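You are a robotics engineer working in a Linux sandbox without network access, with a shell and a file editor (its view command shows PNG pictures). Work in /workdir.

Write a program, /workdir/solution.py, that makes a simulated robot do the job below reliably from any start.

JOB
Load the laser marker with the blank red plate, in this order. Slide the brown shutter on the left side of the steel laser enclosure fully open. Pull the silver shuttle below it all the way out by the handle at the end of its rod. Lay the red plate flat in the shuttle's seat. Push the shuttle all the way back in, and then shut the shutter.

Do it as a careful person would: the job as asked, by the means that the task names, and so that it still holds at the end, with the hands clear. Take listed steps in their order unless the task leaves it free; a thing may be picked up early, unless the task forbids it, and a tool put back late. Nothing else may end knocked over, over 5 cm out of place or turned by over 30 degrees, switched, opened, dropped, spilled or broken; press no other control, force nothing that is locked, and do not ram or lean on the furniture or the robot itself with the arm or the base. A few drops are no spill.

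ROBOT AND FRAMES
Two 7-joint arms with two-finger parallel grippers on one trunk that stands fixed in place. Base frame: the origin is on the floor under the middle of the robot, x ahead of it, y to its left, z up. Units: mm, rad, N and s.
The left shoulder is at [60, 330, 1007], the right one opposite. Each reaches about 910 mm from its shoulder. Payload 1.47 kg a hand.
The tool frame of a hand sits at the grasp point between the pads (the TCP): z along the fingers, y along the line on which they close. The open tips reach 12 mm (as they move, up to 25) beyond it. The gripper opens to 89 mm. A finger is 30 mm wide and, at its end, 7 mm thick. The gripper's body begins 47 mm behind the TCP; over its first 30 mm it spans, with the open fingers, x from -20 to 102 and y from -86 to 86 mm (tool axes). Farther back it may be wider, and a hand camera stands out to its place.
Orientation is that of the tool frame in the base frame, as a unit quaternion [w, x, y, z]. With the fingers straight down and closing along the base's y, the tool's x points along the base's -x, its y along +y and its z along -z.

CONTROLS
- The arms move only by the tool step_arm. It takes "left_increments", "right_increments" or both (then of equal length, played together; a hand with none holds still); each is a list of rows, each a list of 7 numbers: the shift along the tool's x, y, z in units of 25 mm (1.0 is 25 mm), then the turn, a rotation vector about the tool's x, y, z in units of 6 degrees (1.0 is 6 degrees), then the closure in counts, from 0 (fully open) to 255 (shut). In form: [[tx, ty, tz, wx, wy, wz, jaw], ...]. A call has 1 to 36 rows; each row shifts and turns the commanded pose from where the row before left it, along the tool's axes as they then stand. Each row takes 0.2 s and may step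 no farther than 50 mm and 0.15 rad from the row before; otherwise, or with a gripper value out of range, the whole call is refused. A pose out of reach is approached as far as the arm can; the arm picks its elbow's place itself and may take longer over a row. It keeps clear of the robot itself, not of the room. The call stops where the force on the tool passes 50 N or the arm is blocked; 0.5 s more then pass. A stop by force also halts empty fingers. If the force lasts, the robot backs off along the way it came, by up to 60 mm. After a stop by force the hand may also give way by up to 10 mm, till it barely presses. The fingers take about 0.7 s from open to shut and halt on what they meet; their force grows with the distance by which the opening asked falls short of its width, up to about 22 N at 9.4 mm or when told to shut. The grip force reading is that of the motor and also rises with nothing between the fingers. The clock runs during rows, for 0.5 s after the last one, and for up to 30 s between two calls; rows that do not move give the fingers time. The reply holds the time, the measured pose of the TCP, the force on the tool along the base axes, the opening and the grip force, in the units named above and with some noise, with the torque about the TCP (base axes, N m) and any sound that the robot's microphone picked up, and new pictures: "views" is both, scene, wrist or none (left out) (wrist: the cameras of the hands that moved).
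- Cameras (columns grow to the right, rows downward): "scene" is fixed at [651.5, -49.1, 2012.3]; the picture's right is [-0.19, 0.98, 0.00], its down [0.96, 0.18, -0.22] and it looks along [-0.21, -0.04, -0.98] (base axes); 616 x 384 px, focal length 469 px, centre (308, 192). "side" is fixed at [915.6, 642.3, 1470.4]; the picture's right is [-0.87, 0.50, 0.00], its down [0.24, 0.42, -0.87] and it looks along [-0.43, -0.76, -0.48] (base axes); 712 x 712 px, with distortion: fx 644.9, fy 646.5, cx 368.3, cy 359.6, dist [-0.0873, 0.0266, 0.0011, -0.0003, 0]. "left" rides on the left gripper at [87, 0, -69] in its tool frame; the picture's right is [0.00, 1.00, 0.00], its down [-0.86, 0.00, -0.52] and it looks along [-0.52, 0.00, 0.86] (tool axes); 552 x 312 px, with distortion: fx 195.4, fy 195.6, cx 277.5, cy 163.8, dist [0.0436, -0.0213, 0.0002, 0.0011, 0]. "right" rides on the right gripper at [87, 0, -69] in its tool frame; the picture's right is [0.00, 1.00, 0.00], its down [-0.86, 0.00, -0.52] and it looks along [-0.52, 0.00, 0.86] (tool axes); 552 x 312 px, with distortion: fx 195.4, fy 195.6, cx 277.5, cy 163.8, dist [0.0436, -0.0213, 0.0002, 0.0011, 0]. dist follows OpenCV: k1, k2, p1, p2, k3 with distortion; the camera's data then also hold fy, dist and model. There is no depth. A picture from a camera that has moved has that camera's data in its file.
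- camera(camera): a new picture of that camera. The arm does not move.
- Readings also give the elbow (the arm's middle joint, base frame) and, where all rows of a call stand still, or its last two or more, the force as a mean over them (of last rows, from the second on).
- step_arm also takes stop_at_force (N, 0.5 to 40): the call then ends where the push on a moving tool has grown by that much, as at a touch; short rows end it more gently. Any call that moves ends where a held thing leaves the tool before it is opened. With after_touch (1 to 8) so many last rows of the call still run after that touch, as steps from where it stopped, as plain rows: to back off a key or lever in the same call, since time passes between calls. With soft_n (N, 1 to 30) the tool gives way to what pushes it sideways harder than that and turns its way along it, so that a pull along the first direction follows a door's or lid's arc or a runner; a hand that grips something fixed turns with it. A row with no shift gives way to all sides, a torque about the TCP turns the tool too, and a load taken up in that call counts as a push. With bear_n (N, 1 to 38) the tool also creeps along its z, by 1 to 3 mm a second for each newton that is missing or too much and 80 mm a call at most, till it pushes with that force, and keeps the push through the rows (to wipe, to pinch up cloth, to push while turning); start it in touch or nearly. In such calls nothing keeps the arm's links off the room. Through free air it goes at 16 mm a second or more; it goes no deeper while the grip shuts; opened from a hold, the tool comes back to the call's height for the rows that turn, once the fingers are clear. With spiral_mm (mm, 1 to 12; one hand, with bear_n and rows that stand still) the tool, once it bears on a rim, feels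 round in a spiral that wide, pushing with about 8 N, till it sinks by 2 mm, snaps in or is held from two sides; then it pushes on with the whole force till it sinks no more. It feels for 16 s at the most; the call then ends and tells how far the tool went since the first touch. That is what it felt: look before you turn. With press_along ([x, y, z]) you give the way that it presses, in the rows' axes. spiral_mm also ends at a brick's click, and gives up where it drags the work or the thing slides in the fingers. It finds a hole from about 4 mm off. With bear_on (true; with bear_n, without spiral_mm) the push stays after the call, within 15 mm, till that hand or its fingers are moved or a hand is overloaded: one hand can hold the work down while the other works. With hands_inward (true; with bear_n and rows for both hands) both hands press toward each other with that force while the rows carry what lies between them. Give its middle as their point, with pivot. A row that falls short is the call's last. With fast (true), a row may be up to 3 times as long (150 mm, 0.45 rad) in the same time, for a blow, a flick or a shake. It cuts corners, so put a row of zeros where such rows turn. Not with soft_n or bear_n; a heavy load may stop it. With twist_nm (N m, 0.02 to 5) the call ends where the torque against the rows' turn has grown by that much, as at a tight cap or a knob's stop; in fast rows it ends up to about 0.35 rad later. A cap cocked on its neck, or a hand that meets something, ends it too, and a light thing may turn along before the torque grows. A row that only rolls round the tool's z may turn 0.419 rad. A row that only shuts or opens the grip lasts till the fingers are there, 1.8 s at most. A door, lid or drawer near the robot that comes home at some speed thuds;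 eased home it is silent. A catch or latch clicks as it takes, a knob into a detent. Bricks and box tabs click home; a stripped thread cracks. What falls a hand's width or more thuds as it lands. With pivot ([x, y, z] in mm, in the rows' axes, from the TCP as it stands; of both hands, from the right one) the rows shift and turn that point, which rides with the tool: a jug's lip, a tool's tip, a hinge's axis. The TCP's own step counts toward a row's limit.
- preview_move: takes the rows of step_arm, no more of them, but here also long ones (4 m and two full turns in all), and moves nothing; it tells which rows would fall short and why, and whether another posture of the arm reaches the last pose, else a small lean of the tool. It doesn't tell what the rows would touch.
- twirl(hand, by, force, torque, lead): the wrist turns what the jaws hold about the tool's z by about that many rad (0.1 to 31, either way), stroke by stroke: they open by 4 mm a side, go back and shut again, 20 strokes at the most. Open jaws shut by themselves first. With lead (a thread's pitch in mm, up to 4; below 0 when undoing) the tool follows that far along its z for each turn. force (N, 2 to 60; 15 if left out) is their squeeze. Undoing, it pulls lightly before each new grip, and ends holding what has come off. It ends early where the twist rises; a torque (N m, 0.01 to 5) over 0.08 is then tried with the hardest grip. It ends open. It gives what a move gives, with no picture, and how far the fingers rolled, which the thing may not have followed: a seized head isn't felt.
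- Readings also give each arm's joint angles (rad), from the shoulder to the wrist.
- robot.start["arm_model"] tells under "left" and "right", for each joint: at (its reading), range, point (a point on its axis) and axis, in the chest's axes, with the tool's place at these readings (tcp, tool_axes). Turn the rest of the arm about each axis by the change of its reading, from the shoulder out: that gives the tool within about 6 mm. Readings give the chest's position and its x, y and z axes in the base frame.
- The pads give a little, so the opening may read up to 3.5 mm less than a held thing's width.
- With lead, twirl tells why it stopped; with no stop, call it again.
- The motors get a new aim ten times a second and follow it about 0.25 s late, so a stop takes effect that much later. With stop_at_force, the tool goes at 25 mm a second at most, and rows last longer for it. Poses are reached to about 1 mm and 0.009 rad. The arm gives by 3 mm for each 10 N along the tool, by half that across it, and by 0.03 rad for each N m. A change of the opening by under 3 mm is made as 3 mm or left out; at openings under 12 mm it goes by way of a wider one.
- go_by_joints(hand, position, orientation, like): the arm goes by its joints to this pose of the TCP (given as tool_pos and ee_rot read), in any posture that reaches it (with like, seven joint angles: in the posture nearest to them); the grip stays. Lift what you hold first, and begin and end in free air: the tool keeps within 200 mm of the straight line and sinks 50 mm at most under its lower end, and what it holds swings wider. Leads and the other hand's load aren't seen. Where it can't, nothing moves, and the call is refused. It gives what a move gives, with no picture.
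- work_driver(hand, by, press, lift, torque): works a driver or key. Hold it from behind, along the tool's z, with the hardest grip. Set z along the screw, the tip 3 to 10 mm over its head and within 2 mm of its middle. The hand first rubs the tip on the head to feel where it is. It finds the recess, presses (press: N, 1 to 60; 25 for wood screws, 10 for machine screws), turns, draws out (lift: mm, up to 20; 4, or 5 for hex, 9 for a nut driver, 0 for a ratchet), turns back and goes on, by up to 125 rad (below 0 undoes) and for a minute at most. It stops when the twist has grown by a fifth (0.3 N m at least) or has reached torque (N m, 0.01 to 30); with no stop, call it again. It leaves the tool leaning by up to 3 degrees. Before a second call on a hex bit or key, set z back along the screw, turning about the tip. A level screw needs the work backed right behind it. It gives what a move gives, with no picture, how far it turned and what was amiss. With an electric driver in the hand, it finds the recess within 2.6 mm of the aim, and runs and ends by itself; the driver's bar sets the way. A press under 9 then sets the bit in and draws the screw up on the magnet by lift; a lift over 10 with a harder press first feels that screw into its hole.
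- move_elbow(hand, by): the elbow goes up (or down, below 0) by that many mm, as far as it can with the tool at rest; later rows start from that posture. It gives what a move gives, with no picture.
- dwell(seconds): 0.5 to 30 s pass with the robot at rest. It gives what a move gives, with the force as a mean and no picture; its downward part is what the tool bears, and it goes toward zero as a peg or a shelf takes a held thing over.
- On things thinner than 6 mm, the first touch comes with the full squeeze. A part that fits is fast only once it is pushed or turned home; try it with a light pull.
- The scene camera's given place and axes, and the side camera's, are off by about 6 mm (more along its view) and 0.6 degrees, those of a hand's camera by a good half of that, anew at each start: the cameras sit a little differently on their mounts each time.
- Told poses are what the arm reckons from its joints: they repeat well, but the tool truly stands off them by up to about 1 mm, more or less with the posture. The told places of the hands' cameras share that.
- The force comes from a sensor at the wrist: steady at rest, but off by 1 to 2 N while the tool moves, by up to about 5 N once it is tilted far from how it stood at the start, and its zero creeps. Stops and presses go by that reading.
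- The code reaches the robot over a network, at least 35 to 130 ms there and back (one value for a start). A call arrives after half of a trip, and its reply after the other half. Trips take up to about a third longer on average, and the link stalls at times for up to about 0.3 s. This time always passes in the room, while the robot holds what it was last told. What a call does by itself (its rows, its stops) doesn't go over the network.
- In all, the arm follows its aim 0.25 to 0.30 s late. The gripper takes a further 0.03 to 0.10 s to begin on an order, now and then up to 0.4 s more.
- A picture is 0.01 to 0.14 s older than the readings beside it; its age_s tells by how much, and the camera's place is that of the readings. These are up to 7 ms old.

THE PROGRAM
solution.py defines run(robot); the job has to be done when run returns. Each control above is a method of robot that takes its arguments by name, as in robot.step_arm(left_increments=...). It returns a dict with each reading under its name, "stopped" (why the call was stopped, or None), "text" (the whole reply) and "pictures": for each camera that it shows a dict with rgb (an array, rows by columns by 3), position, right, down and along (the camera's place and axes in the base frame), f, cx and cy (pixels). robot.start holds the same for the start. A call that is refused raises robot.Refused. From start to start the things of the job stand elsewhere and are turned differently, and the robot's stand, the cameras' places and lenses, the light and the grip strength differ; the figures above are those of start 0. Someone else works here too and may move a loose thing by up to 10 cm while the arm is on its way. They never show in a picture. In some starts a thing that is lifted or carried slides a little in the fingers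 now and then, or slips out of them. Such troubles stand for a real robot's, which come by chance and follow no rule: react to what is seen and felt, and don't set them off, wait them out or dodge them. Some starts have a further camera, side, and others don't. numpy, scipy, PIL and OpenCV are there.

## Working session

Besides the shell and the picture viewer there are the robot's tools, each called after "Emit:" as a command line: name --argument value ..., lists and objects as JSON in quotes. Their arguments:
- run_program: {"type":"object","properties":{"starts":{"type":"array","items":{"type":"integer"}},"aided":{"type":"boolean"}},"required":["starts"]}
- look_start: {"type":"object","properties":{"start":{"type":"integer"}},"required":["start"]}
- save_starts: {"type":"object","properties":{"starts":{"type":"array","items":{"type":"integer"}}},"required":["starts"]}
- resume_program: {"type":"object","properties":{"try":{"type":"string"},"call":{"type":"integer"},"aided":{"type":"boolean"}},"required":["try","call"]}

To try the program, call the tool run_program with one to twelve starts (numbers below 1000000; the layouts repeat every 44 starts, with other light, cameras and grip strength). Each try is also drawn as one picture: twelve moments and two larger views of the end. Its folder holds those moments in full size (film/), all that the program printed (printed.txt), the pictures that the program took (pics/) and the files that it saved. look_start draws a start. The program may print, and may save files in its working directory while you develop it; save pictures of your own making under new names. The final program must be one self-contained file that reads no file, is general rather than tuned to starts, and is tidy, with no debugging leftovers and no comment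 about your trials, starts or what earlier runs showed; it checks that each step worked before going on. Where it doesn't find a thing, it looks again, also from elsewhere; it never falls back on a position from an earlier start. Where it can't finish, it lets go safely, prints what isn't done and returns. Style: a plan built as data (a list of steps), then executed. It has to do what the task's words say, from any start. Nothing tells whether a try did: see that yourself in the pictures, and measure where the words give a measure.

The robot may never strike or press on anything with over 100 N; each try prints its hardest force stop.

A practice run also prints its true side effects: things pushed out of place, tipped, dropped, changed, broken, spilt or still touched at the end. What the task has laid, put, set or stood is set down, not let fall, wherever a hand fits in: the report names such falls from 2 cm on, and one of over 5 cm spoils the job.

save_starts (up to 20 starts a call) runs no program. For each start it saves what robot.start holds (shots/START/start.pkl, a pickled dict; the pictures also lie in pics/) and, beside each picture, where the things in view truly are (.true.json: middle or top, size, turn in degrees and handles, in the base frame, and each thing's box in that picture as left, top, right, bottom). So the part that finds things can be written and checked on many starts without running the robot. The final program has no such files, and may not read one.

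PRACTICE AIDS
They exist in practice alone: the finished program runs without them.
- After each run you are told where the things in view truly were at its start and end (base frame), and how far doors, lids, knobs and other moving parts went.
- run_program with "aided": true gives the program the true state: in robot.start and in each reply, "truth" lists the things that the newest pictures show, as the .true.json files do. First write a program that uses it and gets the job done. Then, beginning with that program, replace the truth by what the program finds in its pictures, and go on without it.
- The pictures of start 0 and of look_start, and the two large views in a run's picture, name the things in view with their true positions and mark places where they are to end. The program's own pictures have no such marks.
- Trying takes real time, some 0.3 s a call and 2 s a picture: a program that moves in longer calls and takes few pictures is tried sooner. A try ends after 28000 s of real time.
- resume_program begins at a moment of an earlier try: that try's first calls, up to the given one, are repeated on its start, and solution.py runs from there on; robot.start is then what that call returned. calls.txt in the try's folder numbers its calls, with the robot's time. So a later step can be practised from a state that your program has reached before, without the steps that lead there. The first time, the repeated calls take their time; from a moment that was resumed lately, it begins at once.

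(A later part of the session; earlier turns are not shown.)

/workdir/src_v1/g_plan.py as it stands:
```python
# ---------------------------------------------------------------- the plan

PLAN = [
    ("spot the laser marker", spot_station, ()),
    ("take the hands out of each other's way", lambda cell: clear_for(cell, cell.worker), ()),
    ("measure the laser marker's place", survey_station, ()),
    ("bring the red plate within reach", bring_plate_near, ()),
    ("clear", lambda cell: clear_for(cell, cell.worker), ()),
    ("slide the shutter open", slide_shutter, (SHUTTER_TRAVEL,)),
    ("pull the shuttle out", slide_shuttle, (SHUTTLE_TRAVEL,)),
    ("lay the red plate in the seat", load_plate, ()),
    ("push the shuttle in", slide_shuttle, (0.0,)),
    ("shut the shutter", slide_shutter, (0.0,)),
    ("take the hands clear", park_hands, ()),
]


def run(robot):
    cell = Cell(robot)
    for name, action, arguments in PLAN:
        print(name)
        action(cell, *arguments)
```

```bash
cd /workdir && cat src/c_arm.py src/d_move.py
```

```text
# ---------------------------------------------------------------- the arm's build

FINGER_HALF = 15.0
CAMERA = np.array([87.0, 0.0, -69.0])
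OPEN = 88.8
PINCH_OPENING = 66.0
STRAIGHTEST_ELBOW = 0.58


def tip_length(opening):
    """How far the fingertips reach beyond the TCP."""
    return 55 * np.sqrt(1 - (opening / 110 - 0.15) ** 2) - 29.4


def hand_spheres(opening, held=None):
    """Spheres (x, y, z, radius) in the tool frame that cover the hand and a plate held in it."""
    tip, half = tip_length(opening), opening / 2
    spheres = [(0, 0, -68, 24), (90, 0, -78, 24), (65, 0, -110, 10), (45, 0, -135, 10),
               (0, 0, -175, 42), (0, 0, -215, 42), (0, 0, -255, 44)]
    for s in (-1, 1):
        spheres += [(x, s * (half + 3.5), tip - 4, 4.5) for x in (-11, 0, 11)]
        spheres += [(x, s * (half + 5), tip - z, 8) for x in (-8, 8) for z in (16, 30)]
        spheres += [(0, s * (half + 14), -25, 16), (0, s * (half + 22), -48, 20), (0, s * 38, -68, 24),
                    (0, s * 25, -100, 33), (0, s * 18, -135, 40), (-40, s * 8, -90, 16), (-40, s * 8, -106, 16)]
    if held is not None:
        rim = apply(held, Outline.rectangle(PLATE, 17, 0).points - UP)
        spheres += [(*point, 2) for point in rim]
    return np.array(spheres, float)


class Linkage:
    """One arm's kinematics in the base frame. All methods work on many postures at once."""

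    def __init__(self, start, name):
        model = start["arm_model"][name]
        chest = pose(start["chest position"], Rotation.from_matrix(np.transpose(start["chest axes"])).as_rotvec())
        self.zero = np.array(model["at"])
        self.low, self.high = np.array(model["range"]).T + [[0.12], [-0.12]]
        self.low[3] = STRAIGHTEST_ELBOW
        self.points = apply(chest, model["point"])
        self.axes = unit(model["axis"]) @ chest[:3, :3].T
        self.tool = chest @ pose(model["tcp"], Rotation.from_matrix(np.transpose(model["tool_axes"])).as_rotvec())
        self.shoulder = self.points[0]
        self.sense = np.sign(self.axes[0, 2])

    def forward(self, q):
        """Tool poses, and a point on each joint's axis and its direction."""
        q = np.atleast_2d(q)
        turns = Rotation.from_rotvec(((q - self.zero)[..., None] * self.axes).reshape(-1, 3)).as_matrix()
        turns = turns.reshape(len(q), 7, 3, 3)
        T = np.tile(np.eye(4), (len(q), 1, 1))
        points, axes = np.empty((2, len(q), 7, 3))
        for i in range(7):
            points[:, i] = T[:, :3, :3] @ self.points[i] + T[:, :3, 3]
            axes[:, i] = T[:, :3, :3] @ self.axes[i]
            T[:, :3, :3] = T[:, :3, :3] @ turns[:, i]
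            T[:, :3, 3] = points[:, i] - T[:, :3, :3] @ self.points[i]
        return T @ self.tool, points, axes

    def solve(self, goals, q, rounds=14, tidy=0):
        """Postures near q that reach the goals, and which do. The first `tidy` rounds untwist the arm."""
        q = np.array(q, float)
        low, high = np.minimum(self.low, q), np.maximum(self.high, q)
        for k in range(rounds):
            T, points, axes = self.forward(q)
            turn = rotvec_of(goals[:, :3, :3] @ T[:, :3, :3].transpose(0, 2, 1))
            error = np.hstack([(goals - T)[:, :3, 3] / 300, turn])
            if k >= tidy and np.abs(error).max() < 3e-4:
                break
            Jt = np.concatenate([np.cross(axes, T[:, None, :3, 3] - points) / 300, axes], axis=2)
            J = Jt.transpose(0, 2, 1)
            pull = (-0.5 * (k < tidy) * q * [0, 0, 1, 0, 0.3, 0, 0])[..., None]
            step = (pull + Jt @ np.linalg.solve(J @ Jt + 4e-4 * np.eye(6), error[..., None] - J @ pull))[..., 0]
            step *= np.minimum(1, 0.4 / (np.abs(step).max(axis=1, keepdims=True) + 1e-9))
            q = np.clip(q + step, low, high)
        return q, np.abs(error).max(axis=1) < 2e-3

    def postures(self, goals, forearm_roll=0.0):
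        """Elbow-up postures for the goals, and which of the goals they reach."""
        out = goals[:, :3, 3] - 150 * goals[:, :3, 2] - self.shoulder
        bend = np.interp(np.linalg.norm(out, axis=1), (300, 700), (2.5, 1.0))
        q = np.zeros((len(goals), 7))
        q[:, 0], q[:, 1], q[:, 3] = self.sense * np.arctan2(out[:, 1], out[:, 0]), 1.6 - 0.8 * bend, bend
        q[:, 4], q[:, 5] = forearm_roll, 1.1
        own = self.forward(q)[0]
        swing = np.cross(goals[:, :3, 2], own[:, :3, 2])
        swing *= (np.arccos(np.clip((goals[:, :3, 2] * own[:, :3, 2]).sum(axis=1), -1, 1))
                  / (np.linalg.norm(swing, axis=1) + 1e-9))[:, None]
        camera_side = Rotation.from_rotvec(swing).apply(goals[:, :3, 0])
        roll = np.arctan2((camera_side * own[:, :3, 1]).sum(axis=1), (camera_side * own[:, :3, 0]).sum(axis=1))
        q[:, 6] = np.clip(self.sense * roll, self.low[6], self.high[6])
        q, reached = self.solve(goals, q, rounds=26, tidy=16)
        return q, reached & (np.abs(q[:, 2]) < 0.6)

    def spheres(self, q, hand):
        """Centres and radii of spheres that cover the arm, given those of its hand."""
        T, points, axes = self.forward(q)
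        wrist, elbow = points[:, 5], points[:, 3]
        forearm = -self.sense * axes[:, 4]
        links = [(wrist, 48), (wrist + 45 * axes[:, 5], 46), (elbow, 92), ((elbow + self.shoulder) / 2, 80)]
        links += [(wrist + back * forearm + aside * axes[:, 5], radius)
                  for back, aside, radius in ((70, 45, 44), (140, 20, 46), (210, 0, 50), (280, -30, 60))]
        centres = np.concatenate([np.stack([centre for centre, _ in links], axis=1),
                                  hand[:, :3] @ T[:, :3, :3].transpose(0, 2, 1) + T[:, None, :3, 3]], axis=1)
        return centres, np.r_[[radius for _, radius in links], hand[:, 3]]


def box_distance(points, boxes):
    """The distance from each point to the nearest box."""
    nearest = np.full(points.shape[:-1], np.inf)
    for box in boxes:
        outside = np.maximum(np.maximum(box[0::2] - points, points - box[1::2]), 0)
        nearest = np.minimum(nearest, np.einsum("...i,...i", outside, outside))
    return np.sqrt(nearest)


# ---------------------------------------------------------------- moving

ROWS_A_CALL = 36
ROW_TURN = 0.11
TRAVEL_PACE = 32.0
TRAVEL_MARGIN = 18.0


class Cell:
    """The robot, its latest readings, and what is known of the room."""

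    def __init__(self, robot):
        self.robot = robot
        self.readings = dict(robot.start)
        self.views = [View(picture) for picture in robot.start["pictures"].values()]
        self.station = self.seat = None
        self.measured = False
        self.shutter = self.shuttle = 0.0
        self.plate = self.blue_plate = self.worker = None
        self.plate_hint = None
        self.arms = [Arm(self, name) for name in ("left", "right")]

    def call(self, control, **arguments):
        reply = getattr(self.robot, control)(**arguments)
        self.readings.update(reply)
        return reply

    def look(self, camera):
        return View(self.call("camera", camera=camera)["pictures"][camera])

    def fixed_cameras(self):
        return [name for name in ("scene", "side") if name in self.robot.start["pictures"]]

    def other(self, arm):
        return self.arms[1 - self.arms.index(arm)]

    def holder(self):
        return next((arm for arm in self.arms if arm.held is not None), None)

    def distance(self, points, shuttle=None):
        """The distance from points to the nearest thing of the room, with the shuttle as it is or as given."""
        shuttle = self.shuttle if shuttle is None else shuttle
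        boxes = np.vstack([FIXED_BOXES, np.add(SHUTTER_BOXES, [0, 0, 0, 0, self.shutter, self.shutter]),
                           np.add(SHUTTLE_BOXES, [0, 0, shuttle, shuttle, 0, 0])])
        nearest = box_distance(points, boxes)
        if self.blue_plate is not None:
            a, b = PLATE[:2] / 2
            box = np.array([[-a, a, -b, b, -PLATE[2], 5]])
            nearest = np.minimum(nearest, box_distance(apply(inverse(self.blue_plate), points), box))
        return nearest


class Arm:
    """One arm with its hand and its camera."""

    def __init__(self, cell, name):
        self.cell, self.name = cell, name
        self.linkage = Linkage(cell.robot.start, name)
        self.aim = self.told()
        self.opening = OPEN
        self.held = None
        self.mount = np.eye(4)

    def read(self, what):
        return np.array(self.cell.readings[f"{self.name}_{what}"], float)

    def told(self):
        """The measured tool pose in the base frame."""
        return pose(self.read("tool_pos"), Rotation.from_quat(np.roll(self.read("ee_rot"), -1)).as_rotvec())

    def tool(self):
        return inverse(self.cell.station) @ self.told()

    def aimed(self):
        return inverse(self.cell.station) @ self.aim

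    def shoulder(self):
        return apply(inverse(self.cell.station), self.linkage.shoulder)

    def look(self):
        """A picture from the hand's camera, and that camera's pose."""
        view = self.cell.look(self.name)
        camera = inverse(self.cell.station) @ view.pose @ self.mount
        spheres = hand_spheres(self.read("width"))
        spheres = spheres[spheres[:, 0] < 20]
        view.screens = np.c_[apply(inverse(camera) @ self.tool(), spheres[:, :3]), spheres[:, 3] + 2]
        return view, camera

    def room(self, q, hand, shuttle=None):
        """For each posture, the room left between the station and this arm with a given hand."""
        centres, radii = self.linkage.spheres(q, hand)
        return (self.cell.distance(apply(inverse(self.cell.station), centres), shuttle) - radii).min(axis=1)

    def clearance(self, q=None):
        """For each posture, or the present one, the room left to the station and the other arm as they are."""
        q = self.read("joint angles") if q is None else q
        hand = hand_spheres(self.read("width"), self.held)
        centres, radii = self.linkage.spheres(q, hand)
        room = self.room(q, hand)
        other = self.cell.other(self)
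        its_centres, its_radii = other.linkage.spheres(other.read("joint angles"), hand_spheres(OPEN))
        for centre, radius in zip(its_centres[0], its_radii):
            if radius > 20:
                room = np.minimum(room, (np.linalg.norm(centres - centre, axis=2) - radii - radius).min(axis=1))
        return room

    def assess(self, poses, opening, held=None, shuttle=None):
        """The postures for tool poses and the room left in each; far below zero where out of reach."""
        q, reached = self.linkage.postures(self.cell.station @ np.array(poses))
        room = np.full(len(q), -1000.0)
        if reached.any():
            room[reached] = self.room(q[reached], hand_spheres(opening, held), shuttle)
        return q, room

    def follow(self, goals, **options):
        """Go through poses given in the base frame, one a row. Tells whether the robot stopped early."""
        jaw = int(np.clip(round((OPEN - self.opening) / 0.35), 0, 255)) if self.opening else 255
        stopped = False
        for first in range(0, len(goals), ROWS_A_CALL):
            part = np.array([self.aim, *goals[first:first + ROWS_A_CALL]])
            steps = inverse(part[:-1]) @ part[1:]
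            rows = np.hstack([steps[:, :3, 3] / 25, np.degrees(rotvec_of(steps)) / 6]).tolist()
            increments = {f"{self.name}_increments": [row + [jaw] for row in rows]}
            stopped = bool(self.cell.call("step_arm", **increments, **options)["stopped"])
            self.aim = self.told() if stopped else part[-1]
            if stopped:
                break
        if self.held is not None and self.read("width") < PLATE[1] - 10:
            self.cell.plate, self.cell.plate_hint = None, (self.tool() @ self.held)[:3, 3] * [1, 1, 0] + UP * TABLE
            self.held = None
            raise Failure("the plate left the fingers")
        return stopped

    def line(self, goal, pace):
        """Poses in the base frame on the straight way from the commanded pose to a goal."""
        step = inverse(self.aimed()) @ goal
        shift, turn = step[:3, 3], rotvec_of(step)
        count = int(max(np.linalg.norm(shift) / pace, np.linalg.norm(turn) / ROW_TURN)) + 1
        return [self.aim @ pose(shift * k / count, turn * k / count) for k in range(1, count + 1)]

    def run_through(self, goals, **options):
        if self.follow(goals, **options):
            raise Failure(f"the {self.name} arm met something on its way")
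        if np.linalg.norm((self.told() - self.aim)[:3, 3]) > 8:
            raise Failure(f"the {self.name} arm fell short of its goal")

    def move(self, goal, pace=12.0, **options):
        self.run_through(self.line(goal, pace), **options)

    def feel(self, goal, force, pace=1.0):
        """Go straight toward a goal until the push grows by a force. Tells whether it did."""
        return self.follow(self.line(goal, pace), stop_at_force=force)

    def grip(self, opening):
        """Set the fingers to an opening, or shut them with 0. Gives the opening that they reach."""
        if opening:
            self.held = None
        self.opening = opening
        self.follow([self.aim] * 2)
        for _ in range(2):
            if opening and abs(self.read("width") - opening) > 3:
                self.follow([self.aim] * 3)
        return float(self.read("width"))

    def withdraw(self, shifts):
        """Shift the hand by the first of these shifts that leaves it about as much room as any."""
        goals = np.array([shifted(self.aimed(), shift * share) for shift in shifts for share in np.arange(1, 7) / 6])
        here = np.tile(self.read("joint angles"), (len(goals), 1))
        q, reached = self.linkage.solve(self.cell.station @ goals, here)
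        room = np.where(reached, np.minimum(self.clearance(q), 10), -100).reshape(len(shifts), -1)
        score = room.min(axis=1) + room.mean(axis=1)
        self.move(shifted(self.aimed(), shifts[np.argmax(score > score.max() - 1)]), pace=8, stop_at_force=10)

    def stretch(self, q0, q1, margin):
        """Poses on a way between two postures on which the TCP goes straight, or None if it is not free."""
        ends = self.linkage.forward([q0, q1])[0][:, :3, 3]
        count = int(max(np.linalg.norm(ends[1] - ends[0]) / 14, np.abs(q1 - q0).max() / 0.08)) + 2
        q = np.linspace(q0, q1, count)
        goals = self.linkage.forward(q)[0]
        goals[:, :3, 3] = np.linspace(*ends, count)
        q, reached = self.linkage.solve(goals, q)
        if not reached.all() or np.abs(np.diff(q, axis=0)).max() > 0.25 or self.clearance(q).min() < margin:
            return None
        return goals

    def route(self, q0, q1, rise):
        """Free stretches from one posture to another, by way of up to two others at most `rise` higher."""
        margin = min(TRAVEL_MARGIN, self.clearance([q0, q1]).min() - 2)
        direct = self.stretch(q0, q1, margin)
        if direct is not None:
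            return [direct]
        chance = np.random.default_rng(0)
        ends = self.linkage.forward([q0, q1])[0][:, :3, 3]
        share = np.clip(chance.uniform(-0.3, 1.3, (400, 1)), 0, 1)
        q = q0 + share * (q1 - q0)
        goals = self.linkage.forward(q)[0]
        aside = chance.normal(0, 1, (400, 3)) * chance.uniform(15, 170, (400, 1))
        aside[:, 2] = chance.uniform(0, rise, 400)
        goals[:, :3, 3] = ends[0] + share * (ends[1] - ends[0]) + aside
        q, reached = self.linkage.solve(goals, q)
        room = self.clearance(q)
        length = np.linalg.norm(goals[:, None, :3, 3] - ends, axis=2).sum(axis=1)
        order = [k for k in np.argsort(length - 3 * np.minimum(room, 45)) if reached[k] and room[k] > margin + 3]
        openings, closings = [], []
        for k in order[:40] + order[40::6]:
            first, last = self.stretch(q0, q[k], margin), self.stretch(q[k], q1, margin)
            if first is not None and last is not None:
                return [first, last]
            openings += [(q[k], first)] * (first is not None)
            closings += [(q[k], last)] * (last is not None)
        for (a, first), (b, last) in itertools.product(openings[::3], closings[::3]):
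            middle = self.stretch(a, b, margin)
            if middle is not None:
                return [first, middle, last]
        raise Failure(f"there is no free way for the {self.name} arm")

    def travel(self, goal):
        """Go to a pose through free air, round whatever is in the way; with the plate, keep low."""
        for forearm_roll in (0.0, 2.0, -2.0):
            q, reached = self.linkage.postures((self.cell.station @ goal)[None], forearm_roll)
            if reached[0] and self.clearance(q)[0] > 0:
                break
        else:
            raise Failure(f"the {self.name} arm has no room at its goal")
        carrying = self.held is not None
        stretches = self.route(self.read("joint angles"), q[0], 50 if carrying else 250)
        stretches[-1][-1] = self.cell.station @ goal
        for poses in stretches:
            self.run_through(paced([self.aim, *poses[1:]], TRAVEL_PACE / (2 if carrying else 1)))
        self.aim = self.told()


def paced(poses, pace):
    """The way through closely spaced poses, cut into rows of even effort that start and end gently."""
    poses = np.array(poses)
    steps = inverse(poses[:-1]) @ poses[1:]
    turns = rotvec_of(steps)
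    effort = np.maximum(np.linalg.norm(steps[:, :3, 3], axis=1) / pace, np.linalg.norm(turns, axis=1) / ROW_TURN)
    effort = np.r_[0, np.cumsum(effort + 1e-6)]
    sizes = np.r_[0.5, np.ones(int(effort[-1])), 0.5]
    marks = np.interp(np.cumsum(sizes) / sizes.sum() * effort[-1], effort, np.arange(len(poses)))
    index = np.minimum(marks.astype(int), len(steps) - 1)
    return [poses[k] @ pose(steps[k, :3, 3] * f, turns[k] * f) for k, f in zip(index, marks - index)]
```

```bash
cd /workdir && cat src/e_station.py
```

```text
# ---------------------------------------------------------------- getting clear

def park(arm):
    """Take a hand high up and out to its own side."""
    side = 1 if arm.name == "left" else -1
    ways = [heading(side * np.radians(angle)) for angle in (50, 30, 70, 10, 90)]
    spots = [arm.linkage.shoulder + 270 * way + 290 * UP for way in ways]
    poses = [inverse(arm.cell.station) @ tool_pose(spot, -UP, heading(bearing(way) + np.pi / 2))
             for spot, way in zip(spots, ways)]
    if min(np.linalg.norm((arm.tool() - T)[:3, 3]) for T in poses) > 20:
        arm.travel(poses[np.argmax(np.minimum(arm.assess(poses, OPEN)[1], 70))])


def make_way_for(arm):
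    park(arm.cell.other(arm))


def park_hands(cell):
    for arm in cell.arms:
        park(arm)


def hands_are_clear(cell):
    return all(arm.clearance()[0] > TRAVEL_MARGIN for arm in cell.arms)


def back_off(cell):
    """Draw the hands back from whatever they are close to, letting go of all but the plate."""
    for arm in cell.arms if cell.station is not None else []:
        if arm.clearance()[0] < 12:
            if arm.held is None and arm.opening == 0:
                arm.grip(min(arm.read("width") + 14, OPEN))
            back = -arm.aimed()[:3, 2]
            arm.withdraw([40 * back] + [30 * back + 30 * way for way in COMPASS])


# ---------------------------------------------------------------- finding the station

SURVEY = [((-140, 150, 1130), 90), ((-130, 50, 1060), 150), ((-80, 40, 1040), 30), ((-70, 40, 1030), 90)]


def leaned(arm, poses, pivots=None):
    """The poses, tipped about the station's y axis as little as the arm's reach asks for."""
    pivots = [T[:3, 3] for T in poses] if pivots is None else pivots
    outward = AHEAD * np.sign(arm.shoulder()[0])
    for angle in np.radians([0, 2, 4, 6, 8, 11, 14, 18, 23, 30]):
        tipped = [pose(p, outward * angle) @ shifted(T, -p) for T, p in zip(poses, pivots)]
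        q, reached = arm.linkage.postures(arm.cell.station @ np.array(tipped))
        if reached.all() and q[:, 3].min() > STRAIGHTEST_ELBOW + 0.06:
            return tipped
    raise Failure(f"the {arm.name} arm does not reach far enough")


def glance_round(cell):
    """Pictures from all cameras, and from the hands' again after they have rolled a little."""
    views = [cell.look(name) for name in cell.fixed_cameras()]
    for arm in cell.arms:
        views.append(cell.look(arm.name))
        roll = -np.sign(arm.read("joint angles")[6]) * arm.linkage.sense
        arm.run_through([arm.aim @ pose(rotvec=UP * roll * ROW_TURN * k) for k in range(1, 8)])
        views.append(cell.look(arm.name))
    return views


def spot_station(cell):
    """Find the station to a few centimetres, and choose the arm that works it."""
    for _ in range(3):
        station, score = rough_station(cell.views)
        if score > 0.62:
            cell.station = station
            cell.worker = min(cell.arms, key=lambda arm: np.linalg.norm(arm.shoulder()[:2]))
            return
        cell.views += glance_round(cell)
    raise Failure("the laser marker is not in sight")


def survey_station(cell):
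    """Measure the station's place, and how the working hand's camera sits, from several close views."""
    arm = cell.worker
    outline = Outline(GREEN_BORDERS, TABLE, 4.0)
    spread = [20, 20, 0.03] + [3] * 3 + [0.006] * 3
    sights = []

    def place(x, view):
        return inverse(view.pose @ pose(x[3:6], x[6:])) @ cell.station @ pose([x[0], x[1], 0], UP * x[2])

    for position, azimuth in SURVEY:
        arm.travel(leaned(arm, [tool_pose(position, -UP, heading(np.radians(azimuth)))])[0])
        view = cell.look(arm.name)
        cell.views.append(view)
        if not sights:
            closer = rough_station([view])[0]
            change = inverse(cell.station) @ closer
            if np.linalg.norm(change[:3, 3]) < 60 and np.linalg.norm(rotvec_of(change)) < 0.1:
                cell.station = closer
        spans = (8, 4, 4) if sights else (20, 10, 5, 4)
        sights.append((view, view.green_over_red()))
        x, confirmed = fit_outline(outline, sights, place, spread, spans, 3.0)
        if confirmed[0].mean() < 0.4:
            raise Failure("the borders of the covering do not show where they should")
        cell.station = cell.station @ pose([x[0], x[1], 0], UP * x[2])
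        arm.mount = pose(x[3:6], x[6:])
    cell.measured = confirmed.mean() > 0.35


def find_station(cell):
    spot_station(cell)
    make_way_for(cell.worker)
    survey_station(cell)


def station_is_measured(cell):
    return cell.measured


# ---------------------------------------------------------------- shutter and shuttle

SHUTTER_HAND = tool_pose(SHUTTER_GRIP, heading(np.radians(-40)), AHEAD)
SHUTTLE_HAND = tool_pose(SHUTTLE_GRIP, (0, -0.12, -1), AHEAD)
SEAT_VIEW = tool_pose((0, 12, 1000), -UP, AHEAD)
HANDLE_OPENING = 46.0
HANDLE_WIDTH = (17.0, 27.0)


def holds_handle(arm):
    return HANDLE_WIDTH[0] < arm.read("width") < HANDLE_WIDTH[1]


def take_handle(arm, grip, stand_off):
    make_way_for(arm)
    arm.grip(HANDLE_OPENING)
    arm.travel(stand_off)
    arm.move(grip, stop_at_force=8)
    arm.grip(0)
    if not holds_handle(arm):
        raise Failure("the handle is not between the fingers")


def slide_to_stop(arm, grip, way, end):
    """Move a held handle along its way and ease it onto its stop at `end`. Gives how far along it is."""
    sense = 1 if end else -1
    for force in (12, 20):
        goals = arm.line(shifted(grip, way * (end + 8 * sense)), 1.5)
        arm.follow(goals[:-14][::-6][::-1] + goals[-14:], stop_at_force=force)
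        along = (arm.tool() - grip)[:3, 3] @ way
        if sense * (along - end) > -3:
            break
    if not holds_handle(arm):
        raise Failure("the handle left the fingers")
    return along


def slide_shutter(cell, height):
    arm = cell.worker
    sense = 1 if height else -1
    grip = shifted(SHUTTER_HAND, UP * cell.shutter)
    back = -50 * SHUTTER_HAND[:3, 2] + 10 * UP
    take_handle(arm, grip, shifted(grip, back))
    along = slide_to_stop(arm, SHUTTER_HAND, UP, height)
    arrived = sense * (along - height) > -3
    if height and not arrived:
        arm.feel(shifted(SHUTTER_HAND, -8 * UP), 8, pace=10)
    cell.shutter = height if arrived else max((arm.tool() - SHUTTER_HAND)[2, 3], 0.0)
    arm.grip(HANDLE_OPENING)
    arm.move(shifted(arm.aimed(), back))
    if not arrived:
        raise Failure(f"the shutter stuck {abs(along - height):.0f} mm before its stop")


def shutter_is_at(cell, height):
    """See whether the shutter's brown pane covers the steel wall above the doorway."""
    view, camera = cell.worker.look()

    def blue(x0, x1):
        points = list(itertools.product(np.linspace(x0, x1, 9), [-96], np.linspace(1055, 1100, 9)))
        return np.nanmedian(view.sample(view.rgb[..., 2], apply(inverse(camera), points)))

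    is_open = blue(0, 45) < 0.72 * blue(140, 172)
    if is_open != (cell.shutter > SHUTTER_TRAVEL / 2):
        cell.shutter = SHUTTER_TRAVEL * is_open
    return cell.shutter == height


def slide_shuttle(cell, out):
    arm = cell.worker
    sense = 1 if out else -1
    inward = np.array([0.0, 45.0 * sense, 26.0])
    home = leaned(arm, [SHUTTLE_HAND, shifted(SHUTTLE_HAND, AHEAD * (SHUTTLE_TRAVEL + 9))])[0]
    grip = shifted(home, AHEAD * cell.shuttle)
    take_handle(arm, grip, shifted(grip, inward))
    along = slide_to_stop(arm, home, AHEAD, out)
    arrived = sense * (along - out) > -4
    cell.shuttle = out if arrived else along
    arm.grip(HANDLE_OPENING)
    arm.move(shifted(arm.aimed(), inward * [1, -1, 1]))
    if not arrived:
        raise Failure(f"the shuttle stuck {abs(along - out):.0f} mm before its stop")


def view_seat(cell):
    """A picture of the drawn-out seat from close above it."""
    arm = cell.worker
    arm.grip(PINCH_OPENING)
    goal = leaned(arm, [SEAT_VIEW])[0]
    if np.linalg.norm((arm.tool() - goal)[:3, 3]) > 30:
        arm.travel(shifted(goal, [0, 15, 15]))
    arm.move(goal, stop_at_force=8)
    return arm.look()


def shuttle_is_out(cell):
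    """Find the seat where it stands when the shuttle is out, and note its exact place."""
    view, camera = view_seat(cell)
    outline = Outline.rectangle(SEAT_SIZE)
    outline.points -= UP
    seat = pose(SEAT, UP * np.pi / 2)
    in_camera = inverse(camera) @ seat
    x, confirmed = fit_outline(outline, [(view, -view.rgb.mean(axis=2))],
                               lambda x, _: in_camera @ pose(x[:3], UP * x[3]), [3, 3, 0.5, 0.005], (4, 3, 3), 3.0)
    cell.seat = seat @ pose(x[:3], UP * x[3])
    return confirmed.mean() > 0.35


def shuttle_is_in(cell):
    """See whether the red plate shows inside the enclosure, where the seat of the pushed-in shuttle is."""
    view, camera = cell.worker.look()
    inside = shifted(cell.seat, -AHEAD * SHUTTLE_TRAVEL)
    points = apply(inverse(camera) @ inside, Outline.rectangle(PLATE / 2).points)
    return cell.shuttle == 0 and np.nanmean(view.sample(view.is_red(), points)) > 0.4
```

```bash
cd /workdir && cat src/f_plate.py src/g_plan.py src/z_dev.py; cat lg.sh build.sh
```

```text
# ---------------------------------------------------------------- finding the plates

BENCH = (-440, 300, -100, 640)
SEARCH = [(-60, 200, TABLE), (-60, 420, TABLE), (0, 20, TABLE), (150, 250, TABLE), (-260, 100, TABLE)]
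ON_TABLE = pose(UP * (TABLE + PLATE[2]))
LEVEL = [10, 10, 4, 0.004, 0.004, 0.2]
FREE = [10, 10, 6, 0.1, 0.1, 0.2]


def patch_on_table(view, mask, camera, within=BENCH):
    return coloured_patch(view, mask, inverse(ON_TABLE) @ camera, 640.0, 2.0, within)


def whole_plate(patch):
    """The pose of a patch on the table if it has a plate's size, else None."""
    if patch is None:
        return None
    box, lacking = box_round(patch)
    return ON_TABLE @ box if np.abs(lacking).max() < 10 else None


def note_blue_plate(cell, view, camera):
    found = whole_plate(patch_on_table(view, view.is_blue(), camera, (-130, 280, 90, 635)))
    if found is not None:
        cell.blue_plate = found


def rests_on_table(plate):
    return abs(plate[2, 3] - ON_TABLE[2, 3]) < 12 and plate[2, 2] > 0.995


def locate_plate(view, camera, patch, expected):
    """The pose of the plate that casts a red patch, be it flat on the table or not; None if it is unclear."""
    box, lacking = box_round(patch)
    slack = [(-gap / 2, gap / 2) if gap > 8 else (0,) for gap in lacking]
    guesses = [ON_TABLE @ box @ pose([x, y, 0]) for x, y in itertools.product(*slack)]
    tries = [(guess, LEVEL, 2) for guess in [expected] * (expected is not None) + guesses if rests_on_table(guess)]
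    tries += [(ON_TABLE @ T, FREE, 4) for T in poses_from_corners(patch, inverse(ON_TABLE) @ camera)]
    tries += [(expected, FREE, 3)] * (expected is not None)
    for guess, spread, sides in tries:
        plate = fit_plate(view, camera, guess, spread, sides)
        if plate is None:
            continue
        if rests_on_table(plate):
            sight = camera[:3, 2] / camera[2, 2]
            return pose(plate[:3, 3] + sight * (ON_TABLE - plate)[2, 3], UP * bearing(plate[:, 0]))
        if apply(plate, CORNERS)[:, 2].min() > TABLE - 4:
            return plate
    return None


def see_plate(cell, arm, expected=None):
    """Look for the red plate from where the hand is. Notes its pose, or else a hint if some of it shows."""
    view, camera = arm.look()
    note_blue_plate(cell, view, camera)
    patch = patch_on_table(view, view.is_red(), camera)
    cell.plate = None
    if patch is not None:
        cell.plate_hint = np.r_[patch.mean(axis=0), TABLE]
        cell.plate = locate_plate(view, camera, patch, expected)


def viewpoints(cell, target):
    """Arms and tool poses from which a hand's camera has a clear view of a point, the nearest first."""
    options = []
    for arm in cell.arms:
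        outward = unit((target - arm.shoulder()) * [1, 1, 0])
        poses = [tool_pose(target, lean * outward - UP, side) @ pose((-15, 0, -distance))
                 for lean in (0, 0.35, 0.8) for distance in (120, 200) for side in COMPASS]
        q, room = arm.assess(poses, opening=OPEN)
        for T, posture in zip(np.array(poses)[room > 20], q[room > 20]):
            sight_line = np.linspace(apply(T, CAMERA), target, 12)[:8]
            cost = np.abs(posture - arm.read("joint angles")).max() + 4 * (1 + T[2, 2]) + (T[2, 3] - TABLE) / 200
            options.append((cost + 3 * (cell.distance(sight_line).min() < 20), arm, T))
    return [option[1:] for option in sorted(options, key=lambda option: option[0])]


def examine(cell, target, side=None):
    """Look for the plate at a point with a hand's camera, from another side than the given one."""
    for arm, T in viewpoints(cell, target):
        if side is None or T[:3, 0] @ side < 0.5:
            make_way_for(arm)
            arm.grip(OPEN)
            arm.travel(T)
            see_plate(cell, arm)
            return T[:3, 0]
    return None


def find_plate(cell):
    """Find the red plate: near where it was last seen, with the fixed cameras, or by searching the bench."""
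    for name in cell.fixed_cameras() if cell.plate_hint is None else []:
        view = cell.look(name)
        camera = inverse(cell.station) @ view.pose
        if cell.blue_plate is None:
            note_blue_plate(cell, view, camera)
        patch = patch_on_table(view, view.is_red(), camera)
        rough = whole_plate(patch)
        if rough is not None and cell.distance(apply(rough, Outline.rectangle(PLATE - 20).points + UP)).min() > 0:
            cell.plate = rough
            return
        if patch is not None:
            cell.plate_hint = np.r_[patch.mean(axis=0), TABLE]
    for target in [cell.plate_hint] * (cell.plate_hint is not None) + SEARCH:
        side = None
        for _ in range(3):
            cell.plate_hint = None
            side = examine(cell, np.array(target, float), side)
            if cell.plate is not None:
                return
            if cell.plate_hint is None:
                break
            target = cell.plate_hint
    cell.plate_hint = None
    raise Failure("the red plate is not in sight")


# ---------------------------------------------------------------- handling the plate

NEAR = 8.0
RAKE = 60.0
LOADING_GRIPS = [(end, 0, offset) for end in (1, -1) for offset in (22, 32)]
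RELAY_GRIPS = [(end, lean, offset) for end in (1, -1) for lean in (0, -10, 10, -20, 20, 30, 40, 50)
               for offset in (0, -18, 18, -32, 32)]


def seen_from_end(plate, end):
    return plate if end > 0 else plate @ pose(rotvec=UP * np.pi)


def pinch_pose(plate, grip):
    """The tool pose that pinches a plate across its width, with the fingertips level with its underside.

    A grip is the end that the camera is at, the degrees by which the fingers lean toward that end,
    and how far toward it they touch.
    """
    end, lean, offset = grip
    T = tool_pose((0, 0, 0), (np.sin(np.radians(lean)), 0, -np.cos(np.radians(lean))), (1, 0, 0))
    lowest = apply(T, [-FINGER_HALF * np.sign(lean), 0, tip_length(PLATE[1])])
    return seen_from_end(plate, end) @ shifted(T, [offset, 0, -PLATE[2]] - lowest)


def hover(arm, T):
    """The pose from which the hand comes down to one at the table: higher, and nearer to the shoulder."""
    return shifted(T, 45 * UP + 18 * unit((arm.shoulder() - T[:3, 3]) * [1, 1, 0]))


def effort(arm, poses, opening, held=None, shuttle=None):
    """How awkward it is to work at each pose at the table; infinite where it cannot be done."""
    state = dict(opening=opening, held=held, shuttle=shuttle)
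    q, room = arm.assess([shifted(T, UP * NEAR) for T in poses], **state)
    cost = (40 * np.maximum(0.9 - q[:, 3], 0) + 30 * np.maximum(np.abs(q[:, 6]) - 2.4, 0)
            + 8 * np.abs(q[:, 4]) + np.where(room > 4, 0, np.inf))
    fit = np.flatnonzero(np.isfinite(cost))
    if len(fit):
        room = arm.assess([hover(arm, poses[k]) for k in fit], **state)[1]
        cost[fit] += np.where(room > 10, np.maximum(30 - room, 0), np.inf)
    return cost


def loading_effort(cell, plates):
    """For each plate pose and each loading grip, the effort to take it once the shuttle is out."""
    poses = [pinch_pose(plate, grip) for plate in plates for grip in LOADING_GRIPS]
    cost = effort(cell.worker, poses, PINCH_OPENING, shuttle=SHUTTLE_TRAVEL)
    cost += [4 * (1 - T[1, 0]) for T in poses]
    return cost.reshape(len(plates), -1) + [0.3 * grip[2] for grip in LOADING_GRIPS]


def plate_is_in_reach(cell):
    return cell.plate is not None and np.isfinite(loading_effort(cell, [cell.plate]).min())


def relay_pinches(cell):
    """The ways in which either arm can pinch the plate where it lies, the easiest first."""
    options = []
    for arm in cell.arms:
        cost = effort(arm, [pinch_pose(cell.plate, grip) for grip in RELAY_GRIPS], PINCH_OPENING)
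        options += [(c + abs(grip[1]) + 0.3 * abs(grip[2]) + 8 * (arm is not cell.worker), arm, grip)
                    for c, grip in zip(cost, RELAY_GRIPS) if np.isfinite(c)]
    return [option[1:] for option in sorted(options, key=lambda option: option[0])]


def handover_spot(cell, arm, held, start):
    """Where an arm can set the plate down so that the working hand can load it; None if nowhere."""
    spots = [pose((x, y, TABLE + PLATE[2]), UP * np.radians(yaw))
             for x in range(-180, 61, 40) for y in range(170, 411, 40) for yaw in range(0, 360, 30)]
    rim = Outline.rectangle(PLATE + 40, 15, 0).points + UP * 6
    spots = [spot for spot, room in zip(spots, cell.distance(np.array([apply(spot, rim) for spot in spots])))
             if room.min() > 4]
    cost = effort(arm, [spot @ inverse(held) for spot in spots], PINCH_OPENING)
    spots, cost = [spot for spot, c in zip(spots, cost) if np.isfinite(c)], cost[np.isfinite(cost)]
    if not spots:
        return None
    cost += 2 * loading_effort(cell, spots).min(axis=1)
    cost += [0.03 * np.linalg.norm((spot - start)[:3, 3]) + 4 * abs(rotvec_of(inverse(start) @ spot)[2])
             for spot in spots]
    return spots[np.argmin(cost)] if np.isfinite(cost.min()) else None


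def come_down_on(cell, arm, work_pose):
    """Bring the hand just above work_pose(plate), correcting it by sight on the way. Gives that pose."""
    make_way_for(arm)
    arm.travel(hover(arm, work_pose(cell.plate)))
    for leeway in (40, 4):
        expected, cell.plate_hint = cell.plate, cell.plate[:3, 3]
        see_plate(cell, arm, expected)
        if cell.plate is None:
            raise Failure("the plate is not where it was")
        cell.plate = seen_from_end(cell.plate, cell.plate[:3, 0] @ expected[:3, 0])
        goal = work_pose(cell.plate)
        moved = np.linalg.norm((goal - work_pose(expected))[:3, 3])
        if moved > leeway or not np.isfinite(effort(arm, [goal], arm.opening)[0]):
            raise Failure(f"the plate lies {moved:.0f} mm from where it was expected")
        if moved > 6:
            arm.travel(hover(arm, goal))
        arm.move(shifted(goal, UP * NEAR), stop_at_force=6)
    return goal


def pick_plate(cell, arm, grip):
    arm.grip(PINCH_OPENING)
    goal = come_down_on(cell, arm, lambda plate: pinch_pose(plate, grip))
    growth = (tip_length(PLATE[1]) - tip_length(PINCH_OPENING)) * -goal[2, 2]
    arm.feel(shifted(goal, -UP * (growth + 5)), 2)
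    arm.move(shifted(arm.aimed(), UP * (growth - 0.8)))
    plate, cell.plate = cell.plate, None
    if abs(arm.grip(0) - PLATE[1]) > 4:
        raise Failure("the fingers missed the plate")
    arm.held = inverse(goal) @ seen_from_end(plate, grip[0])
    arm.move(shifted(goal, UP * NEAR), pace=3)
    arm.withdraw([(hover(arm, goal) - arm.aimed())[:3, 3]] + [14 * UP + 80 * way for way in COMPASS])
    see_held_plate(arm)


def see_held_plate(arm):
    """Measure how the plate sits in the fingers."""
    view, camera = arm.look()
    camera = inverse(arm.tool()) @ camera
    patch = coloured_patch(view, view.is_red(), inverse(arm.held) @ camera, 200.0, 1.0)
    if patch is not None:
        slid = pose([box_round(patch)[0][0, 3], 0, 0])
        for guess in [slid] + poses_from_corners(patch, inverse(arm.held) @ camera):
            held = fit_plate(view, camera, arm.held @ guess, FREE, 3)
            if held is not None:
                arm.held = seen_from_end(held, held[:3, 0] @ arm.held[:3, 0])
                return True
    return False


def set_down(arm, goal, opening):
    """Lower the held plate from just above its place until something bears it, and let go."""
    arm.feel(shifted(goal, -UP * 5), 2, pace=0.8)
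    if (arm.tool() - goal)[2, 3] > 3:
        arm.feel(shifted(goal, -UP * 2), 6, pace=0.8)
    arm.cell.plate_hint = (arm.tool() @ arm.held)[:3, 3]
    arm.grip(opening)
    arm.move(shifted(arm.aimed(), UP * NEAR), pace=4)


def put_plate_aside(cell):
    """If a hand holds the plate, set it down on the table within the working hand's reach."""
    arm = cell.holder()
    if arm is None:
        return
    spot = handover_spot(cell, arm, arm.held, arm.tool() @ arm.held)
    if spot is None:
        raise Failure("there is no place to set the plate down")
    arm.travel(hover(arm, spot @ inverse(arm.held)))
    see_held_plate(arm)
    goal = spot @ inverse(arm.held)
    arm.move(shifted(goal, UP * NEAR), stop_at_force=8)
    set_down(arm, goal, PINCH_OPENING)
    arm.move(hover(arm, goal))
    see_plate(cell, arm, spot)


def rake_pose(plate, stroke):
    """The pose with the shut fingertips on the table just outside an edge of the plate.

    A stroke is the edge's quarter, where along it the fingers are, their lean, and which way they lean.
    """
    quarter, offset, lean, toward = stroke
    edge = plate @ pose(rotvec=UP * quarter * np.pi / 2)
    tips = apply(edge, [PLATE[quarter % 2] / 2 + 9, offset, -PLATE[2]])
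    T = tool_pose((0, 0, 0), heading(toward) * np.sin(lean) - UP * np.cos(lean), heading(toward))
    return shifted(T, tips - apply(T, [-FINGER_HALF, 0, tip_length(0)]))


def rake_plate(cell):
    """Draw the plate a little toward the robot with the shut fingertips behind its far edge."""
    options = []
    for arm in cell.arms:
        outward = unit((cell.plate[:3, 3] - arm.shoulder()) * [1, 1, 0])
        for quarter in range(4):
            normal = heading(bearing(cell.plate[:3, 0]) + quarter * np.pi / 2)
            if normal @ outward < 0.2:
                continue
            strokes = [(quarter, offset, np.radians(lean), bearing(normal + mix * outward))
                       for offset in ((-42, -30, -15, 0, 15, 30, 42) if quarter % 2 else (0,))
                       for lean in (0, 15, 30, 40, 47, 54, 60) for mix in (0, 1)]
            poses = [rake_pose(cell.plate, stroke) for stroke in strokes]
            cost = effort(arm, poses, 0) + effort(arm, [shifted(T, -RAKE * normal) for T in poses], 0)
            options += [(c + np.degrees(s[2]) - 40 * normal @ outward, arm, s, normal) for c, s in zip(cost, strokes)]
    cost, arm, stroke, normal = min(options, key=lambda option: option[0])
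    if not np.isfinite(cost):
        cell.plate_hint, cell.plate = cell.plate[:3, 3], None
        raise Failure("no hand can get at the plate")
    arm.grip(0)
    goal = come_down_on(cell, arm, lambda plate: rake_pose(plate, stroke))
    arm.feel(shifted(goal, -UP * 6), 2)
    start, cell.plate = arm.aimed(), None
    arm.follow(arm.line(shifted(start, -RAKE * normal), 4), bear_n=5, press_along=(-start[2, :3]).tolist())
    arm.aim = arm.told()
    arm.move(shifted(arm.aimed(), 3 * normal + 20 * UP), pace=6)
    arm.move(shifted(arm.aimed(), 25 * UP))
    see_plate(cell, arm)


def bring_plate_near(cell):
    """Unless the working hand can take the plate where it lies, move it toward where it can."""
    put_plate_aside(cell)
    if cell.plate is None:
        find_plate(cell)
    if plate_is_in_reach(cell) or lies_in_seat(cell):
        return
    for arm, grip in relay_pinches(cell)[:6]:
        start = seen_from_end(cell.plate, grip[0])
        if handover_spot(cell, arm, inverse(pinch_pose(cell.plate, grip)) @ start, start) is not None:
            pick_plate(cell, arm, grip)
            put_plate_aside(cell)
            return
    rake_plate(cell)


# ---------------------------------------------------------------- laying the plate in the seat

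def lies_in_seat(cell):
    if cell.plate is None or cell.seat is None:
        return False
    corners = apply(inverse(cell.seat) @ cell.plate, CORNERS)
    return bool((np.abs(corners) < [*(SEAT_SIZE / 2 + 0.8), 3.0]).all())


def seat_poses(cell):
    """Tool poses that bring the held plate down to the seat from in front of it, to 6 mm above it."""
    arm = cell.worker
    ups = np.array([[0, 28, 28], [0, 10, 10], [0, 0, 6]])
    return leaned(arm, [shifted(cell.seat @ inverse(arm.held), up) for up in ups], cell.seat[:3, 3] + ups)


def lay_plate(cell):
    arm = cell.worker
    arm.travel(seat_poses(cell)[0])
    see_held_plate(arm)
    arm.move(seat_poses(cell)[1], stop_at_force=5)
    arm.move(seat_poses(cell)[2], pace=4, stop_at_force=5)
    for _ in range(3):
        see_held_plate(arm)
        miss = (seat_poses(cell)[2] - arm.tool())[:3, 3] * [1, 1, 0]
        if np.linalg.norm(miss) < 0.7:
            break
        arm.move(shifted(arm.aimed(), miss))
    set_down(arm, shifted(arm.aimed(), -UP * 6), 61)


def load_plate(cell):
    arm = cell.worker
    if arm.held is None:
        bring_plate_near(cell)
        if lies_in_seat(cell) or not plate_is_in_reach(cell):
            return
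        pick_plate(cell, arm, LOADING_GRIPS[np.argmin(loading_effort(cell, [cell.plate])[0])])
    lay_plate(cell)
    view, camera = view_seat(cell)
    cell.plate = fit_plate(view, camera, cell.seat, FREE, 3)


# ---------------------------------------------------------------- the plan

Step = namedtuple("Step", "name action check tries")

PLAN = [
    Step("find the laser marker", find_station, station_is_measured, 3),
    Step("have the red plate within reach", bring_plate_near, plate_is_in_reach, 12),
    Step("slide the shutter fully open", partial(slide_shutter, height=SHUTTER_TRAVEL),
         partial(shutter_is_at, height=SHUTTER_TRAVEL), 3),
    Step("pull the shuttle all the way out", partial(slide_shuttle, out=SHUTTLE_TRAVEL), shuttle_is_out, 3),
    Step("lay the red plate flat in the seat", load_plate, lies_in_seat, 14),
    Step("push the shuttle all the way in", partial(slide_shuttle, out=0.0), shuttle_is_in, 3),
    Step("shut the shutter", partial(slide_shutter, height=0.0), partial(shutter_is_at, height=0.0), 3),
    Step("take the hands clear", park_hands, hands_are_clear, 3),
]


def attempt(cell, action):
    """What an action gives, or None if it fails."""
    try:
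        return action(cell)
    except (Failure, cell.robot.Refused) as trouble:
        print(f"  {trouble}")
        return None


def carry_out(cell, step):
    """Try a step until its check holds. Tells whether it does."""
    def act_and_check(cell):
        step.action(cell)
        return step.check(cell)

    for _ in range(step.tries):
        if attempt(cell, act_and_check):
            return True
        attempt(cell, back_off)
    return False


def run(robot):
    cell = Cell(robot)
    for number, step in enumerate(PLAN):
        print(step.name)
        if not carry_out(cell, step):
            for action in (put_plate_aside, back_off, park_hands):
                attempt(cell, action)
            print("Not done:", "; ".join(left.name for left in PLAN[number:]))
            return
    print("The laser marker is loaded.")


# ======== development logging
import pickle as _pk, sys as _sys, time as _time
np.set_printoptions(precision=2, suppress=True, linewidth=220)
_call = Cell.call
_shots = []
_log = open('log.txt', 'w')
def _chain():
    f = _sys._getframe(2); n = []
    while f is not None:
        if f.f_code.co_filename.endswith('solution.py') and f.f_code.co_name not in ('follow', 'run_through', 'run', 'look', '_run', '<lambda>', '<listcomp>', 'attempt', 'carry_out', 'act_and_check', 'g'): n.append(f.f_code.co_name)
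        f = f.f_back
    return '<'.join(n[:3])
def _say(*a):
    print(*a, file=_log); _log.flush()
def _logged(self, control, **k):
    r = _call(self, control, **k)
    S = inverse(self.station) if self.station is not None else np.eye(4)
    if control == 'camera':
        p = dict(r['pictures'][k['camera']]); arm = next((a for a in self.arms if a.name == k['camera']), None)
        p.update(cam=k['camera'], tag=_chain(), station=self.station, truth=r.get('truth'), mount=arm and arm.mount, tool=arm and arm.told(), held=arm and arm.held, t=r.get('t'), shutter=self.shutter, shuttle=self.shuttle, seat=self.seat, width=arm and float(arm.read('width')), plate=self.plate)
        _shots.append(p)
        tr = [(t['name'][-7:], t['now']) if 'now' in t else (apply(S, t['centre']).round(1).tolist(), t['yaw'], t.get('tilt')) for t in r.get('truth') or [] if 'now' in t or t['name'] == 'blank plate']
        _say('  pic', len(_shots) - 1, k['camera'], _chain(), tr or '')
    else:
        for a in self.arms:
            rows = k.get(a.name + '_increments')
            if rows:
                T = S @ a.told()
                extra = [t for t in r['text'].split('\n') if not t.startswith(('left_', 'right_', 't:', 'chest', 'stopped', 'stops so')) and 'joints allow' not in t]
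                _say('%.1f' % r['t'], a.name[0], _chain(), len(rows), T[:3, 3].round(1), 'q', a.read('joint angles'), 'F', S[:3, :3] @ a.read('force'), 'w', a.read('width'), 'room %.0f/%.0f' % ((a.clearance()[0], a.room(a.read('joint angles'), np.array([[0, 0, -215., 42]]))[0]) if self.station is not None else (0, 0)), (r['stopped'] or '')[:75], extra or '')
    return r
Cell.call = _logged
def _spy(name, show):
    f = globals()[name]
    def g(*a, **k):
        t = _time.process_time(); r = f(*a, **k); _say('    ', name, show(r, *a), 'cpu %.1f' % (_time.process_time() - t)); return r
    globals()[name] = g
def _p(T): return None if T is None else (T[:3, 3].round(1), np.degrees([np.arcsin(T[2, 0]), np.arcsin(T[2, 1]), bearing(T[:, 0])]).round(1))
_spy('fit_plate', lambda r, *a: _p(r))
_spy('handover_spot', lambda r, *a: _p(r))
_spy('poses_from_corners', lambda r, *a: [_p(T) for T in r])
_spy('fit_outline', lambda r, *a: (r[0] * np.where(np.array(a[3]) < 0.5, 57.3, 1), r[1].mean(axis=1)))
_pick = pick_plate
def pick_plate(cell, arm, grip):
    _say('    pick', arm.name, grip, _p(cell.plate), 'blue', _p(cell.blue_plate)); return _pick(cell, arm, grip)
_run = run
_print = print
def print(*a, **k):
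    _print(*a, **k)
    if 'file' not in k: _say('##', *a)
def run(robot):
    try: _run(robot)
    finally: _pk.dump(_shots, open('shots.pkl', 'wb'))
#!/bin/bash
# lg.sh RUN [from] [to]
grep -v "fit_outline" runs/$1*/log.txt | sed "s/('shutter', \([-0-9.]*\))/sh\1/; s/('shuttle', \([-0-9.]*\))/su\1/; s/array//g; s/stopped in row \([0-9]*\) ([a-z]* hand)/STOP\1/; s/the force on the tool changed by as much as//; s/  */ /g; s/cpu 0.[01]//" | cut -c1-${W:-220} | sed -n "${2:-1},${3:-999}p"
#!/bin/bash
cd /workdir
if [ "$1" = final ]; then cat src/[a-g]_*.py > solution.py; else cat src/[a-g]_*.py src/z_dev.py > solution.py; fi
cat src/[a-g]_*.py > sol.py
python3 -c "import ast;ast.parse(open('solution.py').read())"
```

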